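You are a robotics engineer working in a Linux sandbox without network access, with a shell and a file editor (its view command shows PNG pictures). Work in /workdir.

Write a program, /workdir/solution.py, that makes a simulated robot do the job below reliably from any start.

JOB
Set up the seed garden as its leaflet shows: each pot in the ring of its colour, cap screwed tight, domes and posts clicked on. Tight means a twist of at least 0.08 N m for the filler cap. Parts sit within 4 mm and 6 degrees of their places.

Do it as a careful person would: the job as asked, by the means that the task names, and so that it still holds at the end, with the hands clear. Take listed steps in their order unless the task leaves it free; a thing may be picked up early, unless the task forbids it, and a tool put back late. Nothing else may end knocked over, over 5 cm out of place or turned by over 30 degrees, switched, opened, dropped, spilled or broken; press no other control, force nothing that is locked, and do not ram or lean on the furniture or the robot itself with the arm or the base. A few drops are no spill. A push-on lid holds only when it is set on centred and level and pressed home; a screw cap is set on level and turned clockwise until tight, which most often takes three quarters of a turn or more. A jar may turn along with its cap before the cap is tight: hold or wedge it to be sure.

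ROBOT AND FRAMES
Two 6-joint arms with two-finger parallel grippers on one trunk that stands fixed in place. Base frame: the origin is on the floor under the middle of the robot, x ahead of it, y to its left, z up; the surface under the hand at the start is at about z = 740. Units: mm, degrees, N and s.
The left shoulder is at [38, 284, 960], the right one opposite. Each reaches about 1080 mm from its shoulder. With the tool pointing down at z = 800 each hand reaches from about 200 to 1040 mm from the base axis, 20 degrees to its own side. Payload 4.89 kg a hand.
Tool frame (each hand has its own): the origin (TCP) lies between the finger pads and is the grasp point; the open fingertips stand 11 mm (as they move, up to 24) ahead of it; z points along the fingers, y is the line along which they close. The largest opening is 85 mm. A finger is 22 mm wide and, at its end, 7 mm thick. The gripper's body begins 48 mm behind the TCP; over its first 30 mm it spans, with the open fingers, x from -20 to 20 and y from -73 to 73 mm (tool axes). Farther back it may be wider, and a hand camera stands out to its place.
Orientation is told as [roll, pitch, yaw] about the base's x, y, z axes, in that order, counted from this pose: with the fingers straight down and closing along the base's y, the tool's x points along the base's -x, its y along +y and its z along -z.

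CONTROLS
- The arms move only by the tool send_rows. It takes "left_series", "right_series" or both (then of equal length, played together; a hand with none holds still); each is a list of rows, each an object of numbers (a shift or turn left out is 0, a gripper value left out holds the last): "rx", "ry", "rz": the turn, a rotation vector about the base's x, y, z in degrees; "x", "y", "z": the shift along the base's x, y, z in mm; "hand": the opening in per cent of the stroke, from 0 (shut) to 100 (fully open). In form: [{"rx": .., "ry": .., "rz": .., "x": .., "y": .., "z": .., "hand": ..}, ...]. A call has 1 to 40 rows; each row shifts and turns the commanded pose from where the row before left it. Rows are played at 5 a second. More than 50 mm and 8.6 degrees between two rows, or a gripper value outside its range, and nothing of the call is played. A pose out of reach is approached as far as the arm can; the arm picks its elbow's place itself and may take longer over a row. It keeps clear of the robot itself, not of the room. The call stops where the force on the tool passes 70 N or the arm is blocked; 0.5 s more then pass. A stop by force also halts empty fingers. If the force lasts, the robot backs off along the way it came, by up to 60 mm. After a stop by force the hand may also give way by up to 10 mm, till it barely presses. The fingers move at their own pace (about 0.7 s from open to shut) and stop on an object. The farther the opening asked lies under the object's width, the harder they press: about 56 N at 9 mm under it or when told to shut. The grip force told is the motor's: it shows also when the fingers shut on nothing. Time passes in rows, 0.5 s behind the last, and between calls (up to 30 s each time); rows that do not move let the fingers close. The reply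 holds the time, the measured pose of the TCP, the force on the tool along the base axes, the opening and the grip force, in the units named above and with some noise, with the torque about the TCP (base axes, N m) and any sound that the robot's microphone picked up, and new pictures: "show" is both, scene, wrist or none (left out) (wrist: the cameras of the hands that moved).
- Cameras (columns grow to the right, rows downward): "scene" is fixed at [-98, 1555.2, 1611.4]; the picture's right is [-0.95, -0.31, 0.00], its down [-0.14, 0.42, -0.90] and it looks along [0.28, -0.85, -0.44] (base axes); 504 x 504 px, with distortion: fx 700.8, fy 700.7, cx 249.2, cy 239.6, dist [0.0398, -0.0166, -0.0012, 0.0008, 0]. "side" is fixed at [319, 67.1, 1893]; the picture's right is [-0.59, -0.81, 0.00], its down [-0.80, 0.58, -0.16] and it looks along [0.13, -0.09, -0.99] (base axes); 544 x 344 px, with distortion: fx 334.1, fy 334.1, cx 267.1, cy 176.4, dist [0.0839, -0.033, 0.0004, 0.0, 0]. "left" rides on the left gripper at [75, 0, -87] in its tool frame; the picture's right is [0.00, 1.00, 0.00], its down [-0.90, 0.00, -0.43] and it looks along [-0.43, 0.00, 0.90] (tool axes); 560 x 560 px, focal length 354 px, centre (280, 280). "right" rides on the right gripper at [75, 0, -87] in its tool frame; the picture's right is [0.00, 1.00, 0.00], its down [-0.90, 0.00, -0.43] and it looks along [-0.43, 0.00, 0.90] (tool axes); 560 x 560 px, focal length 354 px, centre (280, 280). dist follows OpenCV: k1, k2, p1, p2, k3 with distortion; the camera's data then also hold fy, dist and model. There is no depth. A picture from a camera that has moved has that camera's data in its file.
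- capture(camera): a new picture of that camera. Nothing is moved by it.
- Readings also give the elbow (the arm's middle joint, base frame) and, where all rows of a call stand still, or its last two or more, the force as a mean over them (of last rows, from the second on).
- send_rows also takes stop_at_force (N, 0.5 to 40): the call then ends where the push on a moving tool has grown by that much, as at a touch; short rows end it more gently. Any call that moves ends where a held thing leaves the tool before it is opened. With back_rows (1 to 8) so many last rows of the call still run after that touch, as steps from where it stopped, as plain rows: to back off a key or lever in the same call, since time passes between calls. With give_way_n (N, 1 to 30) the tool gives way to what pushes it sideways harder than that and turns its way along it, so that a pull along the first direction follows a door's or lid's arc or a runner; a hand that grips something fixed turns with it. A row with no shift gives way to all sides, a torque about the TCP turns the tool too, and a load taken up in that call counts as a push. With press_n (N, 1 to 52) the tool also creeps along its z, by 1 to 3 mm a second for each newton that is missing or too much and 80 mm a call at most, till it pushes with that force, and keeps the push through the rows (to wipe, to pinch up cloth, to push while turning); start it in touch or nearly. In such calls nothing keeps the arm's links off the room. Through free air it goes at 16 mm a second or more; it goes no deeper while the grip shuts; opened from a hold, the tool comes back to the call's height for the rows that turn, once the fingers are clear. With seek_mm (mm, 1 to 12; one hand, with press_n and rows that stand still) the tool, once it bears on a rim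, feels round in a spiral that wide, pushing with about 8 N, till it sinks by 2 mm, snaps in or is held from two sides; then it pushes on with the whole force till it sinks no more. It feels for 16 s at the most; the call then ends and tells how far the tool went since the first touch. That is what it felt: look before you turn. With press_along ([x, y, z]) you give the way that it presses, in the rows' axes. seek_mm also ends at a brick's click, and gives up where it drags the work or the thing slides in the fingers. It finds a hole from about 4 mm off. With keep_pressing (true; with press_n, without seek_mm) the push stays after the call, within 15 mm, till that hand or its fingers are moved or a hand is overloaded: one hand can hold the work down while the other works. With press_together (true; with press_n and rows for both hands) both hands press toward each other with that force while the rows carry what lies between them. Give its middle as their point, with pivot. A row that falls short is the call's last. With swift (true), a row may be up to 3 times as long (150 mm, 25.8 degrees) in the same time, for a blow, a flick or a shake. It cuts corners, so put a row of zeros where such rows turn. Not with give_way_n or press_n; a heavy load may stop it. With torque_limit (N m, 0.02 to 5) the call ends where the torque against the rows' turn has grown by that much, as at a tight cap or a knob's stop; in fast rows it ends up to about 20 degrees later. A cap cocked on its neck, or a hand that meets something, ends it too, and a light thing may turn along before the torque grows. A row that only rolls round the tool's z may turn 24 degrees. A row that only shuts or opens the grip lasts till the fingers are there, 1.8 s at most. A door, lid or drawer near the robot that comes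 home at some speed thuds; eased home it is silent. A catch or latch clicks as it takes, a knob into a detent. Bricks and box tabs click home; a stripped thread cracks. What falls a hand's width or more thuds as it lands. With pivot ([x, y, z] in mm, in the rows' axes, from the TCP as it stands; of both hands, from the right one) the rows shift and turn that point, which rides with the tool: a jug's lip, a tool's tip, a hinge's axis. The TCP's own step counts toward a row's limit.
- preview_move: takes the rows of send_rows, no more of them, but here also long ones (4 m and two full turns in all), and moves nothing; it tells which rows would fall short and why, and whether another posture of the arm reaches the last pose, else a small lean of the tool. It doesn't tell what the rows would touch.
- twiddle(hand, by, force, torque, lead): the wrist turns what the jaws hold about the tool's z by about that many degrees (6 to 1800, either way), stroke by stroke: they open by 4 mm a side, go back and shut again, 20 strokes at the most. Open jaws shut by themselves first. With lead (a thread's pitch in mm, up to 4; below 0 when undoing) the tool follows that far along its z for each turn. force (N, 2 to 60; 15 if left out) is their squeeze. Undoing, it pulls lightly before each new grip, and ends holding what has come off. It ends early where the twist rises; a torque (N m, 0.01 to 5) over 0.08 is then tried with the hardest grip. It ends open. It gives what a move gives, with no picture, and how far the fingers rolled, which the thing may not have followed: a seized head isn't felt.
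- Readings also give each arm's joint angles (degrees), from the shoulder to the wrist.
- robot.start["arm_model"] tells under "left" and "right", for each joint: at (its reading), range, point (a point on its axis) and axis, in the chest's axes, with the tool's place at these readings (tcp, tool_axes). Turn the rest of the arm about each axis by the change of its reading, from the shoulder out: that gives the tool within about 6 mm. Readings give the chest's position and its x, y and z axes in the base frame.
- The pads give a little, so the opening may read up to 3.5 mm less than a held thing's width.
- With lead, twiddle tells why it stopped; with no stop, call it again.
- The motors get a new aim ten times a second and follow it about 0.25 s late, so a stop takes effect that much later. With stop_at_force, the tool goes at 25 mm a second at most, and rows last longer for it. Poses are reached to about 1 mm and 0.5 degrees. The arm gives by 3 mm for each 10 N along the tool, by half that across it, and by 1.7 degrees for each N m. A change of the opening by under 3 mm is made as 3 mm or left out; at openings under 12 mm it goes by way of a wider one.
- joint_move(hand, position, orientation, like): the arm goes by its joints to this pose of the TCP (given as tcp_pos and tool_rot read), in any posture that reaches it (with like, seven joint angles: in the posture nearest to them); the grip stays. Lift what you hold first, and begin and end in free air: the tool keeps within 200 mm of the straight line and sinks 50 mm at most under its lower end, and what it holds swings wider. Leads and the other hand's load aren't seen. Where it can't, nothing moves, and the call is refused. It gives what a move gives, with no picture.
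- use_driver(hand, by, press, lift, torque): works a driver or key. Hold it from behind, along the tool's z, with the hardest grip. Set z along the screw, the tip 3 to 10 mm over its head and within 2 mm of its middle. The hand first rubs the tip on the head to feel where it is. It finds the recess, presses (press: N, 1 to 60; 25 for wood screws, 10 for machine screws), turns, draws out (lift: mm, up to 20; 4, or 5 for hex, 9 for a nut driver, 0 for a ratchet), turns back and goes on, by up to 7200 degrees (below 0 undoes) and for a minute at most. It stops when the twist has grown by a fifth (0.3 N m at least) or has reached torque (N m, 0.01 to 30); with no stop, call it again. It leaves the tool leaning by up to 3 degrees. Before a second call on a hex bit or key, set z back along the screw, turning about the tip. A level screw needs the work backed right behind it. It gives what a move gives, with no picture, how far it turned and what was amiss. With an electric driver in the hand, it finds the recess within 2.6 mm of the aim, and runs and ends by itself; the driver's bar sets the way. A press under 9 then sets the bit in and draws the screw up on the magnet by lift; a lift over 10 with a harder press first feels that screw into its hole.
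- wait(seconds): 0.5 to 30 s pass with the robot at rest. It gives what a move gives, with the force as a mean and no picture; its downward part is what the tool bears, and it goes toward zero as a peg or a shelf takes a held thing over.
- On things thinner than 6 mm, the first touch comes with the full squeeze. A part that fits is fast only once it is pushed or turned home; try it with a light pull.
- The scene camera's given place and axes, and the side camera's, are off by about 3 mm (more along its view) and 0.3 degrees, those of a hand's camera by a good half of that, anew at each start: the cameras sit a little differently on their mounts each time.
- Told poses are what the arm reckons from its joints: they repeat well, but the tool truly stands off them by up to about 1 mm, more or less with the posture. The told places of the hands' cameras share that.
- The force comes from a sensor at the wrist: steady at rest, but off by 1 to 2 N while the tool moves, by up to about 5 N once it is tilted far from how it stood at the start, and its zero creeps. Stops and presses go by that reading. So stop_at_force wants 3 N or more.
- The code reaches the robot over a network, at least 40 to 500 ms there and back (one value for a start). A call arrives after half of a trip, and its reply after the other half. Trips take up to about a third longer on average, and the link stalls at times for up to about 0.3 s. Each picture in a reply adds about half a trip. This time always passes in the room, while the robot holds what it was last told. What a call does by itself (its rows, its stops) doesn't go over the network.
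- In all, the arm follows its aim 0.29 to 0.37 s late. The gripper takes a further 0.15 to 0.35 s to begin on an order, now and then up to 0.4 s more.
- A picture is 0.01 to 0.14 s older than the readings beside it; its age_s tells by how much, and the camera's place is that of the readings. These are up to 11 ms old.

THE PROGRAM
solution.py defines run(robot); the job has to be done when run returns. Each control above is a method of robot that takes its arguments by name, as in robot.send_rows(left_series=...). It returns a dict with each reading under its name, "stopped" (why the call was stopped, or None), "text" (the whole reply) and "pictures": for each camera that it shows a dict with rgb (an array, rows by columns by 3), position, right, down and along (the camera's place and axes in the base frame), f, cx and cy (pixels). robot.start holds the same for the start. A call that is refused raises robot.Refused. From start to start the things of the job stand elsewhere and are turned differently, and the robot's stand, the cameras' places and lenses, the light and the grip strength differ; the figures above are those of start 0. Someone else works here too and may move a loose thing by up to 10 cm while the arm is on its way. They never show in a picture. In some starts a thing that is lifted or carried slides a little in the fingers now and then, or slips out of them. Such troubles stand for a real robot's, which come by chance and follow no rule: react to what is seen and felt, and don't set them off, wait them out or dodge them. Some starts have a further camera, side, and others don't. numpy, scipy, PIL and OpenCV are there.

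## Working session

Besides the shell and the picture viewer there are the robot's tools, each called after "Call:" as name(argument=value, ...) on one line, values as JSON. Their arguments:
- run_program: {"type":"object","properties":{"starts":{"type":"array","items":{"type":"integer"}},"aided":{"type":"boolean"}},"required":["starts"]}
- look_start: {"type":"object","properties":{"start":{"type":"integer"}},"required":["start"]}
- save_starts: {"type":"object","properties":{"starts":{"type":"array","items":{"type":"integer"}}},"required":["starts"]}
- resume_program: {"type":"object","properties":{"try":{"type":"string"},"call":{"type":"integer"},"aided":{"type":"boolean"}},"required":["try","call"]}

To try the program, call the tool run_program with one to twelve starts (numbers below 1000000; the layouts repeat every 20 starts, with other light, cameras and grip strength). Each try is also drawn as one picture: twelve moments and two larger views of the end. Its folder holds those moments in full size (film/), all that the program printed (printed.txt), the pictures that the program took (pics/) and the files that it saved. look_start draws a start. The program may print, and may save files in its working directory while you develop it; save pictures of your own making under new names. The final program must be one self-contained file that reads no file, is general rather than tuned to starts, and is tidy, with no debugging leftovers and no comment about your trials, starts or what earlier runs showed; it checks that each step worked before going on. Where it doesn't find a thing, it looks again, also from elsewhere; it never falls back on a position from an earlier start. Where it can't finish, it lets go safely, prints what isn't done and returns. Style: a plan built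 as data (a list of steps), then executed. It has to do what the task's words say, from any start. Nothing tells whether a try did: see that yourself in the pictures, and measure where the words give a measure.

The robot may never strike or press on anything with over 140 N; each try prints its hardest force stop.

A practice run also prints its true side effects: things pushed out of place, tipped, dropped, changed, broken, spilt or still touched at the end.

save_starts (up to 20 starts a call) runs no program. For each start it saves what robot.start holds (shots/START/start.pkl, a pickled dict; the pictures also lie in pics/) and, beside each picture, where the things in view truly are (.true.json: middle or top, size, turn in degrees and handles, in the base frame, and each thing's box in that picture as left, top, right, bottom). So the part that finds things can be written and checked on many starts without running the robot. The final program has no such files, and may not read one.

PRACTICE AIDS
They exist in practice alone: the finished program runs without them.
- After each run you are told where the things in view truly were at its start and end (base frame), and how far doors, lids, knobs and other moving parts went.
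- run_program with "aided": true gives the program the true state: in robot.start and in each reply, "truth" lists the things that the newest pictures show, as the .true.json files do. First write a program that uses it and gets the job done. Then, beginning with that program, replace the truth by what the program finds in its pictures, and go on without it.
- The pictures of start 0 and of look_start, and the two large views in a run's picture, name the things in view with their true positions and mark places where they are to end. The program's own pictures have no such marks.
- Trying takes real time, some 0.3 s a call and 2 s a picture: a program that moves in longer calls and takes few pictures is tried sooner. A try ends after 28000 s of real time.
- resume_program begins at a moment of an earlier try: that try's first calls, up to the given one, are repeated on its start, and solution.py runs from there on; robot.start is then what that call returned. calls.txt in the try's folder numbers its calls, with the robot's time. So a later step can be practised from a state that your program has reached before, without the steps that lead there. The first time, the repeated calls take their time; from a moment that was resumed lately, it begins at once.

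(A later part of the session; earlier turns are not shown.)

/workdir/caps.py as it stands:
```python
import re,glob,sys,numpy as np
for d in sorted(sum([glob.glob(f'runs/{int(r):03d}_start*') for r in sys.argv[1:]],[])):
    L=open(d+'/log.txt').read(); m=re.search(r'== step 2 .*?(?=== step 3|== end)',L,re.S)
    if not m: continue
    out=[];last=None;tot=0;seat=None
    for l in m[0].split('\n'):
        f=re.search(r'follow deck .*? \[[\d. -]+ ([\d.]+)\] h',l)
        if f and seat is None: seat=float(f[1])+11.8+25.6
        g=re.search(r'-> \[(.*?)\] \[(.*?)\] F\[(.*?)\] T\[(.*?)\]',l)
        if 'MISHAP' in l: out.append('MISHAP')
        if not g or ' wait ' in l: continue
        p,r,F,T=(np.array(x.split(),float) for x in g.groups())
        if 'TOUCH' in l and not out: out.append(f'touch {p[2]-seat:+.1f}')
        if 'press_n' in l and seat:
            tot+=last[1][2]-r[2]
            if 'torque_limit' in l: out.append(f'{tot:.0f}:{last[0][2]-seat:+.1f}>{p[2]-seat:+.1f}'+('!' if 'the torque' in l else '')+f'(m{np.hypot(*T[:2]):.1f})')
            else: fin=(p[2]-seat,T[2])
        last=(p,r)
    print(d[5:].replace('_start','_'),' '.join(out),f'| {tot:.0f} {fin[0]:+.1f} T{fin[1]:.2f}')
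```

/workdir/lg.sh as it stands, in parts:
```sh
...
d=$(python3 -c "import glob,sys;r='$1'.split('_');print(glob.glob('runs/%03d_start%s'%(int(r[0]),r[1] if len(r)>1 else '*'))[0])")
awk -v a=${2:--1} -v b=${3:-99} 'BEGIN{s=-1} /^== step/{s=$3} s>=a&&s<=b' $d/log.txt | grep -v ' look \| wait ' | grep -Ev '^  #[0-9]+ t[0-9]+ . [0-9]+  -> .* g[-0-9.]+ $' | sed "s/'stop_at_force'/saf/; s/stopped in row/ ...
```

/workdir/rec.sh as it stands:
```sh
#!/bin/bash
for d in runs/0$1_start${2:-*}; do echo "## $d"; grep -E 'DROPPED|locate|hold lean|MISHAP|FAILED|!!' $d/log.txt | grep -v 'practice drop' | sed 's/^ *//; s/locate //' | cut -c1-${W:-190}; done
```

Call:
run_program(starts=[10,12,5,16], aided=true)

```text
start 10: the program ran to its end; ended at 1439 s after 905 calls; force stops 0; side effects: none; picture: runs/037_start10/film.png
truly, at the start (base frame, mm): garden tank middle [490.0, 93.0, 787.0], turned -89.0 degrees; level float middle [540.0, 322.0, 790.0], turned -89.0 degrees; grow deck middle [422.0, 436.0, 765.0], turned 1.0 degrees; green net pot middle [473.0, -143.0, 780.0], turned -89.0 degrees; seed sponge middle [322.0, -216.0, 783.0], turned -89.0 degrees; purple net pot middle [321.0, -146.0, 780.0], turned -89.0 degrees; seed sponge middle [398.0, -214.0, 783.0], turned -89.0 degrees; yellow net pot middle [549.0, -141.0, 780.0], turned -89.0 degrees; seed sponge middle [474.0, -213.0, 783.0], turned -89.0 degrees; orange net pot middle [397.0, -144.0, 780.0], turned -89.0 degrees; seed sponge middle [550.0, -211.0, 783.0], turned -89.0 degrees; lamp bar middle [340.0, 89.0, 757.0], turned -89.0 degrees; filler cap middle [320.0, 317.0, 758.0], turned -89.0 degrees; sprouting dome middle [324.0, -286.0, 765.0], turned -89.0 degrees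; sprouting dome middle [400.0, -284.0, 765.0], turned -89.0 degrees; sprouting dome middle [476.0, -283.0, 765.0], turned -89.0 degrees
truly, at the end (base frame, mm): garden tank middle [490.0, 92.0, 787.0], turned -89.0 degrees; level float middle [523.0, 159.0, 812.0], turned -133.0 degrees; grow deck middle [490.0, 91.0, 833.0], turned -89.0 degrees; green net pot middle [469.0, 191.0, 817.0], turned -119.0 degrees; seed sponge middle [469.0, 124.0, 823.0], turned -81.0 degrees; purple net pot middle [470.0, 124.0, 817.0], turned -103.0 degrees; seed sponge middle [472.0, -7.0, 823.0], turned -82.0 degrees; yellow net pot middle [471.0, 58.0, 817.0], turned -103.0 degrees; seed sponge middle [469.0, 191.0, 823.0], turned -88.0 degrees; orange net pot middle [472.0, -8.0, 817.0], turned -73.0 degrees; seed sponge middle [471.0, 59.0, 823.0], turned -87.0 degrees; lamp bar middle [470.0, 91.0, 927.0], turned -89.0 degrees; filler cap middle [525.0, 26.0, 837.0], turned 57.0 degrees; sprouting dome middle [470.0, 124.0, 857.0], turned 118.0 degrees; sprouting dome middle [471.0, 58.0, 857.0], turned -178.0 degrees; sprouting dome middle [511.0, -73.0, 765.0], turned 61.0 degrees
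dome 1 FAILED practice drop|s no room to take hold of |s no room to take hold of |s no room to take hold of 
dome 3 ok 3 rought into the open first|rought into the open first
The seed garden is set up.

start 12: the program ran to its end; ended at 1700 s after 869 calls; force stops 0; side effects: none; picture: runs/037_start12/film.png
truly, at the start (base frame, mm): garden tank middle [726.0, 69.0, 787.0], turned -92.0 degrees; level float middle [788.0, 295.0, 790.0], turned -92.0 degrees; grow deck middle [676.0, 415.0, 765.0], turned -2.0 degrees; green net pot middle [697.0, -165.0, 780.0], turned -92.0 degrees; seed sponge middle [543.0, -231.0, 783.0], turned -92.0 degrees; purple net pot middle [545.0, -161.0, 780.0], turned -92.0 degrees; seed sponge middle [619.0, -233.0, 783.0], turned -92.0 degrees; yellow net pot middle [773.0, -168.0, 780.0], turned -92.0 degrees; seed sponge middle [695.0, -235.0, 783.0], turned -92.0 degrees; orange net pot middle [621.0, -163.0, 780.0], turned -92.0 degrees; seed sponge middle [771.0, -238.0, 783.0], turned -92.0 degrees; lamp bar middle [576.0, 73.0, 757.0], turned -92.0 degrees; filler cap middle [568.0, 302.0, 758.0], turned -92.0 degrees; sprouting dome middle [541.0, -301.0, 765.0], turned -92.0 degrees; sprouting dome middle [617.0, -303.0, 765.0], turned -92.0 degrees; sprouting dome middle [693.0, -305.0, 765.0], turned -92.0 degrees
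truly, at the end (base frame, mm): garden tank middle [726.0, 68.0, 787.0], turned -92.0 degrees; level float middle [762.0, 133.0, 812.0], turned -137.0 degrees; grow deck middle [725.0, 67.0, 833.0], turned -92.0 degrees; green net pot middle [710.0, 167.0, 817.0], turned -91.0 degrees; seed sponge middle [543.0, -231.0, 783.0], turned -92.0 degrees; purple net pot middle [623.0, -116.0, 767.0], turned -107.0 degrees; seed sponge middle [619.0, -233.0, 783.0], turned -92.0 degrees; yellow net pot middle [705.0, 36.0, 817.0], turned -94.0 degrees; seed sponge middle [704.0, 36.0, 823.0], turned -96.0 degrees; orange net pot middle [564.0, 358.0, 780.0], turned 110.0 degrees; seed sponge middle [710.0, 167.0, 823.0], turned -90.0 degrees; lamp bar middle [706.0, 69.0, 927.0], turned -92.0 degrees; filler cap middle [757.0, 0.0, 837.0], turned 140.0 degrees; sprouting dome middle [541.0, -301.0, 765.0], turned -92.0 degrees; sprouting dome middle [710.0, 167.0, 857.0], turned -48.0 degrees; sprouting dome middle [693.0, -306.0, 765.0], turned -92.0 degrees
orange pot FAILED  has been moved| fingers did not close on | fingers did not close on |rought into the open first|rought into the open first|slipped out of the fingers
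purple pot FAILED s no room to take hold of |s no room to take hold of |s no room to take hold of 
dome 2 FAILED rought into the open first|rought into the open first|rought into the open first
post 1 ok 1 
The seed garden is set up.

start 5: the program ran to its end; ended at 306 s after 99 calls; force stops 0; side effects: none; picture: runs/037_start5/film.png
truly, at the start (base frame, mm): garden tank middle [499.0, 81.0, 787.0], turned -92.0 degrees; level float middle [561.0, 308.0, 790.0], turned -92.0 degrees; grow deck middle [450.0, 428.0, 765.0], turned -2.0 degrees; green net pot middle [471.0, -153.0, 780.0], turned -92.0 degrees; seed sponge middle [317.0, -218.0, 783.0], turned -92.0 degrees; purple net pot middle [319.0, -148.0, 780.0], turned -92.0 degrees; seed sponge middle [393.0, -221.0, 783.0], turned -92.0 degrees; yellow net pot middle [547.0, -155.0, 780.0], turned -92.0 degrees; seed sponge middle [469.0, -223.0, 783.0], turned -92.0 degrees; orange net pot middle [395.0, -151.0, 780.0], turned -92.0 degrees; seed sponge middle [544.0, -225.0, 783.0], turned -92.0 degrees; lamp bar middle [350.0, 86.0, 757.0], turned -92.0 degrees; filler cap middle [341.0, 314.0, 758.0], turned -92.0 degrees; sprouting dome middle [315.0, -288.0, 765.0], turned -92.0 degrees; sprouting dome middle [391.0, -291.0, 765.0], turned -92.0 degrees; sprouting dome middle [466.0, -293.0, 765.0], turned -92.0 degrees
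truly, at the end (base frame, mm): garden tank middle [499.0, 81.0, 787.0], turned -92.0 degrees; level float middle [588.0, 86.0, 760.0], turned 19.0 degrees; grow deck middle [450.0, 428.0, 765.0], turned -2.0 degrees; green net pot middle [471.0, -153.0, 780.0], turned -92.0 degrees; seed sponge middle [317.0, -218.0, 783.0], turned -92.0 degrees; purple net pot middle [319.0, -148.0, 780.0], turned -92.0 degrees; seed sponge middle [393.0, -221.0, 783.0], turned -92.0 degrees; yellow net pot middle [547.0, -155.0, 780.0], turned -92.0 degrees; seed sponge middle [469.0, -223.0, 783.0], turned -92.0 degrees; orange net pot middle [395.0, -151.0, 780.0], turned -92.0 degrees; seed sponge middle [544.0, -225.0, 783.0], turned -92.0 degrees; lamp bar middle [350.0, 86.0, 757.0], turned -92.0 degrees; filler cap middle [341.0, 314.0, 758.0], turned -92.0 degrees; sprouting dome middle [315.0, -288.0, 765.0], turned -92.0 degrees; sprouting dome middle [391.0, -291.0, 765.0], turned -92.0 degrees; sprouting dome middle [466.0, -293.0, 765.0], turned -92.0 degrees
float FAILED s no room to take hold of |s no room to take hold of |s no room to take hold of 
The seed garden is set up.

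start 16: the program ran to its end; ended at 1691 s after 1008 calls; force stops 0; side effects: none; picture: runs/037_start16/film.png
truly, at the start (base frame, mm): garden tank middle [471.0, 50.0, 787.0], turned -91.0 degrees; level float middle [531.0, 276.0, 790.0], turned -91.0 degrees; grow deck middle [419.0, 396.0, 765.0], turned -1.0 degrees; green net pot middle [444.0, -185.0, 780.0], turned -91.0 degrees; seed sponge middle [290.0, -251.0, 783.0], turned -91.0 degrees; purple net pot middle [292.0, -181.0, 780.0], turned -91.0 degrees; seed sponge middle [366.0, -253.0, 783.0], turned -91.0 degrees; yellow net pot middle [519.0, -187.0, 780.0], turned -91.0 degrees; seed sponge middle [442.0, -255.0, 783.0], turned -91.0 degrees; orange net pot middle [368.0, -183.0, 780.0], turned -91.0 degrees; seed sponge middle [518.0, -257.0, 783.0], turned -91.0 degrees; lamp bar middle [321.0, 53.0, 757.0], turned -91.0 degrees; filler cap middle [311.0, 281.0, 758.0], turned -91.0 degrees; sprouting dome middle [288.0, -321.0, 765.0], turned -91.0 degrees; sprouting dome middle [364.0, -323.0, 765.0], turned -91.0 degrees; sprouting dome middle [440.0, -325.0, 765.0], turned -91.0 degrees
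truly, at the end (base frame, mm): garden tank middle [466.0, 48.0, 787.0], turned -88.0 degrees; level float middle [496.0, 116.0, 812.0], turned -30.0 degrees; grow deck middle [465.0, 47.0, 833.0], turned -88.0 degrees; green net pot middle [442.0, 145.0, 817.0], turned -134.0 degrees; seed sponge middle [444.0, 80.0, 823.0], turned -89.0 degrees; purple net pot middle [444.0, 79.0, 817.0], turned -134.0 degrees; seed sponge middle [447.0, 12.0, 823.0], turned -91.0 degrees; yellow net pot middle [446.0, 13.0, 817.0], turned -133.0 degrees; seed sponge middle [450.0, -52.0, 823.0], turned -90.0 degrees; orange net pot middle [449.0, -52.0, 817.0], turned -89.0 degrees; seed sponge middle [441.0, 145.0, 823.0], turned -89.0 degrees; lamp bar middle [446.0, 48.0, 927.0], turned -87.0 degrees; filler cap middle [502.0, -17.0, 837.0], turned 144.0 degrees; sprouting dome middle [446.0, 13.0, 857.0], turned -179.0 degrees; sprouting dome middle [444.0, 79.0, 857.0], turned -89.0 degrees; sprouting dome middle [442.0, 145.0, 857.0], turned -104.0 degrees
dome 2 ok 1 rought into the open first
post 2 ok 3 rought into the open first|rought into the open first
The seed garden is set up.
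```

```bash
cd /workdir && ./rec.sh 37; python3 caps.py 37
```

```text
## runs/037_start10
dome [427, 430, 433] 11s 0.90 [505 -256 766] l0 az0 TRUE[-0 -1 -1] tilt0; 0.82 [506 -257 760] l179 az-29; 0.52 [505 -253 776] l157 az-73
dome [436, 439, 442] 6s 0.96 [505 -257 766] l0 az0 TRUE[-0 -0 -1] tilt0; 0.97 [505 -257 760] l179 az-98; 0.39 [505 -255 771] l138 az-86
MISHAP the dome 1 has been moved
hold lean 24 [] hand tilt 24 yaw -75 room 3
DROPPED dome 1 13
dome [456, 459, 462] 12s 0.99 [511 -74 767] l179 az-84 TRUE[-0 1 -2] tilt180; 0.97 [511 -74 772] l0 az0; 0.68 [512 -73 774] l116 az-106
dome [465, 468, 471] 7s 1.05 [511 -74 766] l179 az122 TRUE[0 1 -1] tilt180; 0.98 [511 -74 772] l0 az0; 0.76 [511 -72 774] l30 az-82
MISHAP there is no room to take hold of the dome 1
dome [474, 477, 480] 12s 1.22 [511 -74 767] l179 az-94 TRUE[-0 1 -2] tilt180; 1.00 [511 -74 772] l0 az0; 0.71 [511 -79 775] l77 az-94
dome [483, 486, 489] 6s 1.08 [511 -73 766] l179 az104 TRUE[0 0 -1] tilt180; 0.97 [511 -73 771] l0 az0; 0.64 [511 -72 773] l30 az-101
MISHAP there is no room to take hold of the dome 1
dome [492, 495, 498] 12s 1.21 [511 -74 767] l178 az-93 TRUE[-0 1 -2] tilt180; 0.98 [511 -74 773] l0 az0; 0.73 [511 -72 775] l128 az-84
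dome [501, 504, 507] 6s 1.09 [511 -73 766] l180 az178 TRUE[0 0 -1] tilt180; 0.98 [511 -73 772] l0 az0; 0.56 [511 -72 774] l34 az-78
MISHAP there is no room to take hold of the dome 1
FAILED
DROPPED dome 3 17
dome [549, 552, 555] 15s 1.12 [397 -78 766] l180 az-127 TRUE[-0 0 -1] tilt180; 0.98 [397 -78 772] l0 az0; 0.66 [399 -78 770] l67 az-5
dome [558, 561, 564] 9s 1.17 [397 -78 767] l179 az-127 TRUE[-0 0 -2] tilt180; 0.99 [397 -78 772] l0 az0; 0.70 [399 -78 769] l114 az0
hold lean 130 [((0, 0, 26.5), 130, 0)] hand tilt 50 yaw -14 room 9
MISHAP the dome 3 had to be brought into the open first
dome [585, 588, 599] 11s 0.93 [314 393 773] l92 az89 TRUE[-1 0 -3] tilt90; 0.80 [314 390 769] l84 az-93; 0.52 [314 394 767] l0 az0
dome [602, 605, 623] 5s 1.07 [314 393 773] l93 az89 TRUE[-1 0 -3] tilt90; 0.84 [314 388 772] l87 az-91; 0.62 [314 387 775] l133 az-90
hold lean 36 [((0, 0, 26.5), 36, 0)] hand tilt 57 yaw 84 room 14
MISHAP the dome 3 had to be brought into the open first
dome [753, 756, 759] 10s 0.99 [372 430 766] l0 az0 TRUE[-0 -0 -1] tilt0; 0.93 [372 430 760] l179 az-79; 0.57 [370 430 765] l65 az177
dome [762, 765, 768] 5s 0.98 [372 430 766] l0 az0 TRUE[-0 -0 -1] tilt0; 0.96 [372 430 760] l179 az-38; 0.49 [369 430 764] l59 az-179
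## runs/037_start12
DROPPED orange pot 10
orange pot [222, 227, 230] 15s 0.77 [631 -106 770] l73 az-87 TRUE[-1 1 -3] tilt80; 0.62 [631 -106 774] l107 az-90; 0.58 [632 -110 782] l134 az-94
orange pot [233, 236, 239] 8s 0.79 [630 -105 767] l79 az-88 TRUE[-0 0 0] tilt80; 0.54 [630 -110 759] l40 az-87; 0.43 [630 -116 785] l164 az-72
MISHAP the orange pot has been moved
hold lean 48 [((0, 0, 36), 48, 6)] hand tilt 31 yaw -86 room 4
MISHAP the fingers did not close on the orange pot
orange pot [252, 255, 258] 16s 0.87 [632 -105 766] l79 az-90 TRUE[-1 -0 1] tilt80; 0.57 [630 -112 783] l152 az-77; 0.56 [631 -117 784] l168 az-69
orange pot [261, 264, 267] 9s 0.71 [631 -105 766] l80 az-90 TRUE[-0 -0 1] tilt80; 0.44 [633 -111 784] l142 az-98; 0.41 [630 -115 782] l162 az-78
hold lean 48 [((0, 0, 36), 48, 0)] hand tilt 32 yaw -89 room 4
MISHAP the fingers did not close on the orange pot
orange pot [279, 282, 285] 15s 0.87 [632 -104 766] l78 az-90 TRUE[-0 -1 1] tilt80; 0.65 [632 -104 770] l102 az-89; 0.65 [632 -109 758] l42 az-91
orange pot [288, 291, 294] 8s 0.77 [632 -104 766] l79 az-90 TRUE[0 -1 1] tilt80; 0.52 [632 -109 760] l43 az-90; 0.45 [630 -110 783] l141 az-80
hold lean 102 [((0, 0, 66.5), 102, 6)] hand tilt 23 yaw 90 room 10
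MISHAP the orange pot had to be brought into the open first
orange pot [317, 320, 331] 8s 0.83 [562 355 767] l80 az91 TRUE[0 -1 0] tilt80; 0.60 [561 355 772] l105 az87; 0.59 [562 356 765] l55 az95
orange pot [338, 341, 350] 6s 0.82 [562 355 767] l80 az90 TRUE[-0 -1 0] tilt80; 0.51 [561 356 774] l111 az86; 0.50 [562 355 765] l59 az93
hold lean 24 [((0, 0, 66.5), 24, 0)] hand tilt 56 yaw 88 room 14
MISHAP the orange pot had to be brought into the open first
orange pot [370, 373, 376] 8s 0.96 [563 357 779] l0 az0 TRUE[-0 -0 1] tilt0; 0.77 [566 362 780] l16 az-117; 0.73 [565 353 779] l17 az115
MISHAP the orange pot slipped out of the fingers
FAILED
DROPPED purple pot 10
purple pot [429, 432, 435] 13s 0.71 [624 -116 766] l80 az-13 TRUE[-1 -0 1] tilt80; 0.41 [623 -116 777] l125 az-12; 0.39 [625 -113 773] l107 az-26
purple pot [438, 441, 444] 10s 0.75 [624 -116 767] l79 az-12 TRUE[-1 0 0] tilt80; 0.33 [624 -116 775] l114 az-10; 0.28 [626 -117 783] l147 az-9
MISHAP there is no room to take hold of the purple pot
purple pot [447, 450, 453] 11s 0.72 [624 -116 767] l80 az-12 TRUE[-1 -0 -0] tilt80; 0.41 [623 -117 777] l116 az-7; 0.39 [623 -121 775] l108 az6
purple pot [456, 459, 462] 9s 0.71 [624 -116 767] l79 az-13 TRUE[-1 -0 0] tilt80; 0.31 [625 -114 771] l106 az-22; 0.23 [622 -116 775] l111 az-9
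MISHAP there is no room to take hold of the purple pot
purple pot [465, 468, 471] 12s 0.71 [624 -116 767] l79 az-13 TRUE[-1 -0 -0] tilt80; 0.40 [625 -115 773] l104 az-17; 0.38 [622 -117 777] l117 az-6
purple pot [474, 477, 480] 8s 0.70 [624 -116 767] l78 az-13 TRUE[-1 0 0] tilt80; 0.31 [623 -116 768] l97 az-6; 0.23 [624 -108 781] l129 az-40
MISHAP there is no room to take hold of the purple pot
FAILED
DROPPED dome 2 12
dome [580, 583, 586] 12s 0.99 [762 -196 775] l126 az88 TRUE[-69 -110 -10] tilt0; 0.89 [762 -200 778] l53 az-90; 0.77 [762 -197 777] l0 az0
dome [589, 592, 595] 6s 0.97 [762 -197 776] l129 az89 TRUE[-69 -109 -11] tilt0; 0.83 [762 -200 777] l55 az-89; 0.71 [762 -197 776] l0 az0
hold lean 90 [((0, 0, 26.5), 90, 0)] hand tilt 41 yaw 84 room 3
MISHAP the dome 2 had to be brought into the open first
dome [637, 640, 643] 9s 0.73 [759 -295 773] l52 az-91 TRUE[-66 -11 -8] tilt0; 0.71 [759 -293 776] l35 az94; 0.71 [759 -297 772] l145 az-86
dome [646, 649, 652] 5s 0.82 [759 -291 768] l96 az90 TRUE[-66 -15 -3] tilt0; 0.75 [759 -296 770] l89 az-90; 0.47 [755 -293 774] l66 az177
hold lean 48 [((0, 0, 26.5), 48, 6)] hand tilt 49 yaw 88 room 5
MISHAP the dome 2 had to be brought into the open first
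dome [687, 690, 693] 10s 1.16 [763 -290 765] l179 az-108 TRUE[-70 -16 -0] tilt0; 1.00 [763 -290 771] l0 az0; 0.75 [762 -290 767] l116 az-178
dome [696, 699, 702] 6s 1.19 [763 -290 765] l179 az180 TRUE[-70 -16 -0] tilt0; 0.94 [763 -290 771] l0 az0; 0.45 [763 -286 775] l63 az89
hold lean 130 [((0, 0, 26.5), 130, 0)] hand tilt 51 yaw 122 room 14
MISHAP the dome 2 had to be brought into the open first
FAILED
DROPPED post 1 11
post [777, 780, 783] 76s 0.82 [637 299 827] l0 az0; 0.31 [668 154 911] l0 az0; 0.31 [669 160 889] l136 az-87
post [786, 789, 792] 11s 0.72 [637 299 827] l0 az0; 0.35 [637 264 822] l153 az-90; 0.37 [638 271 835] l28 az91
## runs/037_start16
hold lean 12 [] hand tilt 12 yaw -45 room 13
MISHAP the dome 2 had to be brought into the open first
dome [711, 714, 725] 12s 1.00 [417 377 765] l0 az0 TRUE[1 0 -0] tilt0; 1.00 [417 377 760] l179 az169; 0.65 [419 379 760] l114 az24
dome [730, 733, 740] 6s 0.98 [417 377 765] l0 az0 TRUE[1 -0 -0] tilt0; 0.96 [417 377 760] l179 az138; 0.47 [419 378 762] l114 az8
DROPPED post 2 13
post [873, 876, 879] 89s 0.59 [547 205 757] l90 az3; 0.47 [530 199 762] l90 az-178; 0.36 [530 205 764] l80 az-180
post [882, 885, 888] 9s 0.75 [548 205 757] l90 az3; 0.41 [533 205 760] l81 az-177; 0.40 [550 208 762] l102 az-3
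hold lean 90 [((0, 0, 110), 90, 0)] hand tilt 0 yaw 3 room 10
MISHAP the post 2 had to be brought into the open first
post [907, 910, 913] 86s 0.56 [505 299 757] l90 az90; 0.41 [505 287 768] l88 az90; 0.40 [505 287 759] l79 az-91
post [916, 919, 922] 8s 0.72 [506 299 757] l91 az90; 0.49 [506 280 754] l95 az90; 0.41 [505 282 768] l82 az-90
hold lean 36 [((0, 0, 110), 36, 0)] hand tilt 55 yaw 91 room 14
MISHAP the post 2 had to be brought into the open first
post [941, 944, 947] 86s 0.80 [528 282 829] l0 az0; 0.40 [528 282 877] l0 az0; 0.40 [528 285 832] l177 az97
post [950, 953, 956] 10s 0.82 [528 283 828] l0 az0; 0.35 [528 282 838] l180 az117; 0.32 [533 283 812] l176 az6
## runs/037_start5
DROPPED float 15
float [44, 47, 50] 39s 0.82 [588 87 761] l101 az-80 TRUE[-0 -1 -1] tilt98; 0.51 [586 93 778] l42 az-85; 0.40 [586 97 768] l145 az-76
float [53, 56, 59] 7s 0.85 [588 86 760] l98 az-80 TRUE[-0 0 -0] tilt98; 0.60 [588 84 767] l120 az-78; 0.50 [588 76 783] l140 az-75
MISHAP there is no room to take hold of the float
float [62, 65, 68] 39s 0.82 [588 87 761] l101 az-80 TRUE[-0 -0 -1] tilt98; 0.57 [588 83 773] l123 az-77; 0.36 [585 97 787] l38 az-85
float [71, 74, 77] 6s 0.78 [588 86 759] l100 az-80 TRUE[-0 0 1] tilt98; 0.61 [588 85 762] l113 az-79; 0.43 [588 87 762] l71 az-82
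MISHAP there is no room to take hold of the float
float [80, 83, 86] 39s 0.82 [588 87 761] l100 az-80 TRUE[-0 -0 -1] tilt98; 0.38 [585 96 785] l39 az-84; 0.35 [585 118 774] l166 az-41
float [89, 92, 95] 6s 0.77 [588 86 760] l100 az-80 TRUE[-0 0 0] tilt98; 0.42 [588 87 763] l69 az-83; 0.36 [588 76 775] l131 az-76
MISHAP there is no room to take hold of the float
FAILED
037_10 touch +3.2 36:+3.2>+2.9(m0.1) 196:+2.6>+1.4(m0.1) 356:+2.6>+1.0(m0.1) 515:+2.2>+0.9(m0.1) 525:+2.6>+2.5!(m0.1) | 530 +2.5 T0.10
037_12 touch +3.2 124:+3.2>+1.9(m0.2) 284:+2.3>+0.9(m0.2) 444:+2.8>+1.6(m0.1) 525:+2.5>+1.7!(m0.1) | 531 +1.7 T0.09
037_16 touch +3.9 124:+3.9>+3.0(m0.1) 284:+2.7>+1.3(m0.1) 443:+2.9>+1.4(m0.1) 508:+2.2>+1.7!(m0.0) | 515 +1.6 T0.00
```

```bash
cd /workdir && awk '/orange pot \[233/,/orange pot \[252/' runs/037_start12/log.txt | grep -v " wait \|look" | sed "s/'stop_at_force'/saf/; s/stopped in row/row/" | cut -c1-170 | sed -n 3,12p; echo ...;  awk '/orange pot \[370/,/FAILED/' runs/037_start12/log.txt | grep -v " wait \|look" | sed "s/'stop_at_force'/saf/; s/stopped in row/row/" | cut -c1-200 | head -40; echo; awk '/== step 12/,/MISHAP/' runs/037_start16/log.txt | cut -c1-170 | awk '/preview/{n++; if(n>3) next} {print}' | head -14
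```

```text
== step 3 orange pot -> deck  (call 239, real 840s)
  #240 t442 l 18  -> [400.4 519.2 1079.5] [0.2 -0.1 -0.2] F[0.3 0.3 -0.5] T[0.060 0.120 0.000] w85.3 g0.1 
     hold lean 48 [((0, 0, 36), 48, 6)] hand tilt 31 yaw -86 room 4
  #242 t447 r 14 [40.0] -> [628.6 -106.1 901.8] [5.8 30.5 -84.1] F[-0.5 0.6 1.0] T[-0.060 -0.100 -0.080] w40.0 g0.1 
  #244 t448 r 3  -> [629.7 -105.8 903.0] [5.8 30.5 -84.1] F[-1.0 0.2 1.2] T[-0.140 -0.140 -0.110] w40.0 g0.0 
  #245 t452 r 15 {saf: 6} -> [629.4 -106.0 834.2] [5.8 30.5 -84.1] F[-0.8 0.3 1.1] T[-0.100 -0.090 -0.080] w40.0 g0.0 
  #247 t456 r 14 {saf: 6} -> [629.6 -105.8 781.6] [5.8 30.5 -84.1] F[-0.8 0.4 1.5] T[-0.140 -0.090 -0.070] w40.0 g0.0 
  #248 t459 r 3 [25.0] -> [629.6 -105.7 782.1] [5.9 30.5 -84.0] F[-0.8 0.7 2.0] T[-0.150 -0.140 -0.090] w33.6 g52.1 
  #249 t460 r 3 [40.0] -> [629.6 -105.7 782.1] [5.9 30.5 -84.0] F[-0.9 0.4 1.6] T[-0.150 -0.100 -0.070] w40.0 g0.1 
  MISHAP the fingers did not close on the orange pot
...
     locate orange pot [370, 373, 376] 8s 0.96 [563 357 779] l0 az0 TRUE[-0 -0 1] tilt0; 0.77 [566 362 780] l16 az-117; 0.73 [565 353 779] l17 az115
  #378 t751 l 14 [61.4] -> [563.2 358.1 948.0] [0.4 -0.4 0.0] F[0.5 0.3 -0.4] T[-0.040 0.050 -0.010] w61.2 g0.0 
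     follow orange pot [379] 0.83 [562.9 357.0 749.8] h0.0 l0.0 d[-0.2 -0.2 0.0]  TRUE[0 -0 1] tilt0
  #380 t753 l 3  -> [563.2 358.1 948.0] [0.4 -0.4 0.0] F[0.5 0.4 -0.2] T[-0.030 0.080 -0.010] w61.2 g0.0 
  #381 t758 l 21 {saf: 6} -> [562.7 357.8 851.6] [-0.1 -0.4 0.0] F[0.6 -0.2 0.7] T[0.040 0.080 0.000] w61.2 g0.1 
     follow orange pot [379, 382] 0.78 [562.7 357.0 749.8] h0.0 l0.0 d[-0.2 -0.1 0.0]  TRUE[0 0 1] tilt0
  #383 t761 l 10 {saf: 6} -> [562.1 357.8 816.7] [-0.1 -0.4 0.0] F[-0.2 0.3 -0.3] T[-0.030 -0.040 0.000] w61.2 g0.0 
  #384 t763 l 3 [36.4] -> [562.1 357.8 816.8] [-0.1 -0.4 0.0] F[-0.2 0.4 -0.3] T[-0.010 -0.010 -0.010] w38.8 g16.0 
  #387 t765 l 29  -> [562.3 357.9 951.8] [-0.1 -0.3 0.0] F[0.7 0.0 -0.8] T[0.010 0.100 0.000] w36.8 g0.0 row 5 (left hand): the held thing left the tool; the commanded pose is now the measured one
  MISHAP the orange pot slipped out of the fingers
FAILED

== step 12 dome 2 -> yellow pot  (call 434, real 1436s)
     preview right hand would fall short: row 3 (row 3: the arm would meet the robot's body; short by 56.0 mm and 0.0 degre
     preview right hand would fall short: row 5 (row 5: the arm would meet the robot's body; short by 55.0 mm and 0.0 degre
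     preview right hand would fall short: row 4 (row 4: the arm would meet the robot's body; short by 56.0 mm and 0.0 degre
     hold lean 12 [] hand tilt 12 yaw -45 room 13
  #513 t864 r 12 [51.2] -> [290.4 -320.9 897.1] [0.1 11.9 -45.2] F[0.9 -0.4 0.3] T[0.020 0.040 -0.010] w50.8 g0.0 
  #514 look right
     follow dome 2 [514] 0.99 [287.9 -321.3 750.8] h0.0 l0.0 d[-0.4 -1.2 0.0]  TRUE[0 0 -1] tilt0
  #515 t866 r 3  -> [290.2 -323.1 896.8] [0.1 11.9 -45.2] F[0.9 0.3 0.6] T[0.000 0.130 0.020] w50.8 g0.0 
  #516 t870 r 16 {'stop_at_force': 6} -> [290.5 -323.2 821.2] [0.1 11.9 -44.7] F[1.0 -0.2 1.1] T[0.010 0.130 0.030] w50.8 g0.1 
  #517 look right
     follow dome 2 [514, 517] 0.99 [288.0 -321.4 750.8] h0.0 l0.0 d[0.1 -0.1 0.0]  TRUE[0 0 -1] tilt0
  #518 t874 r 12 {'stop_at_force': 6} -> [289.8 -322.5 776.1] [0.1 11.9 -44.7] F[0.8 -0.1 0.9] T[0.000 0.100 0.020] w50.8 g0.0 
  #519 t876 r 3 [36.7] -> [289.8 -322.6 776.1] [0.1 11.9 -44.7] F[1.0 -0.1 0.9] T[0.010 0.100 0.010] w40.9 g16.4 
```

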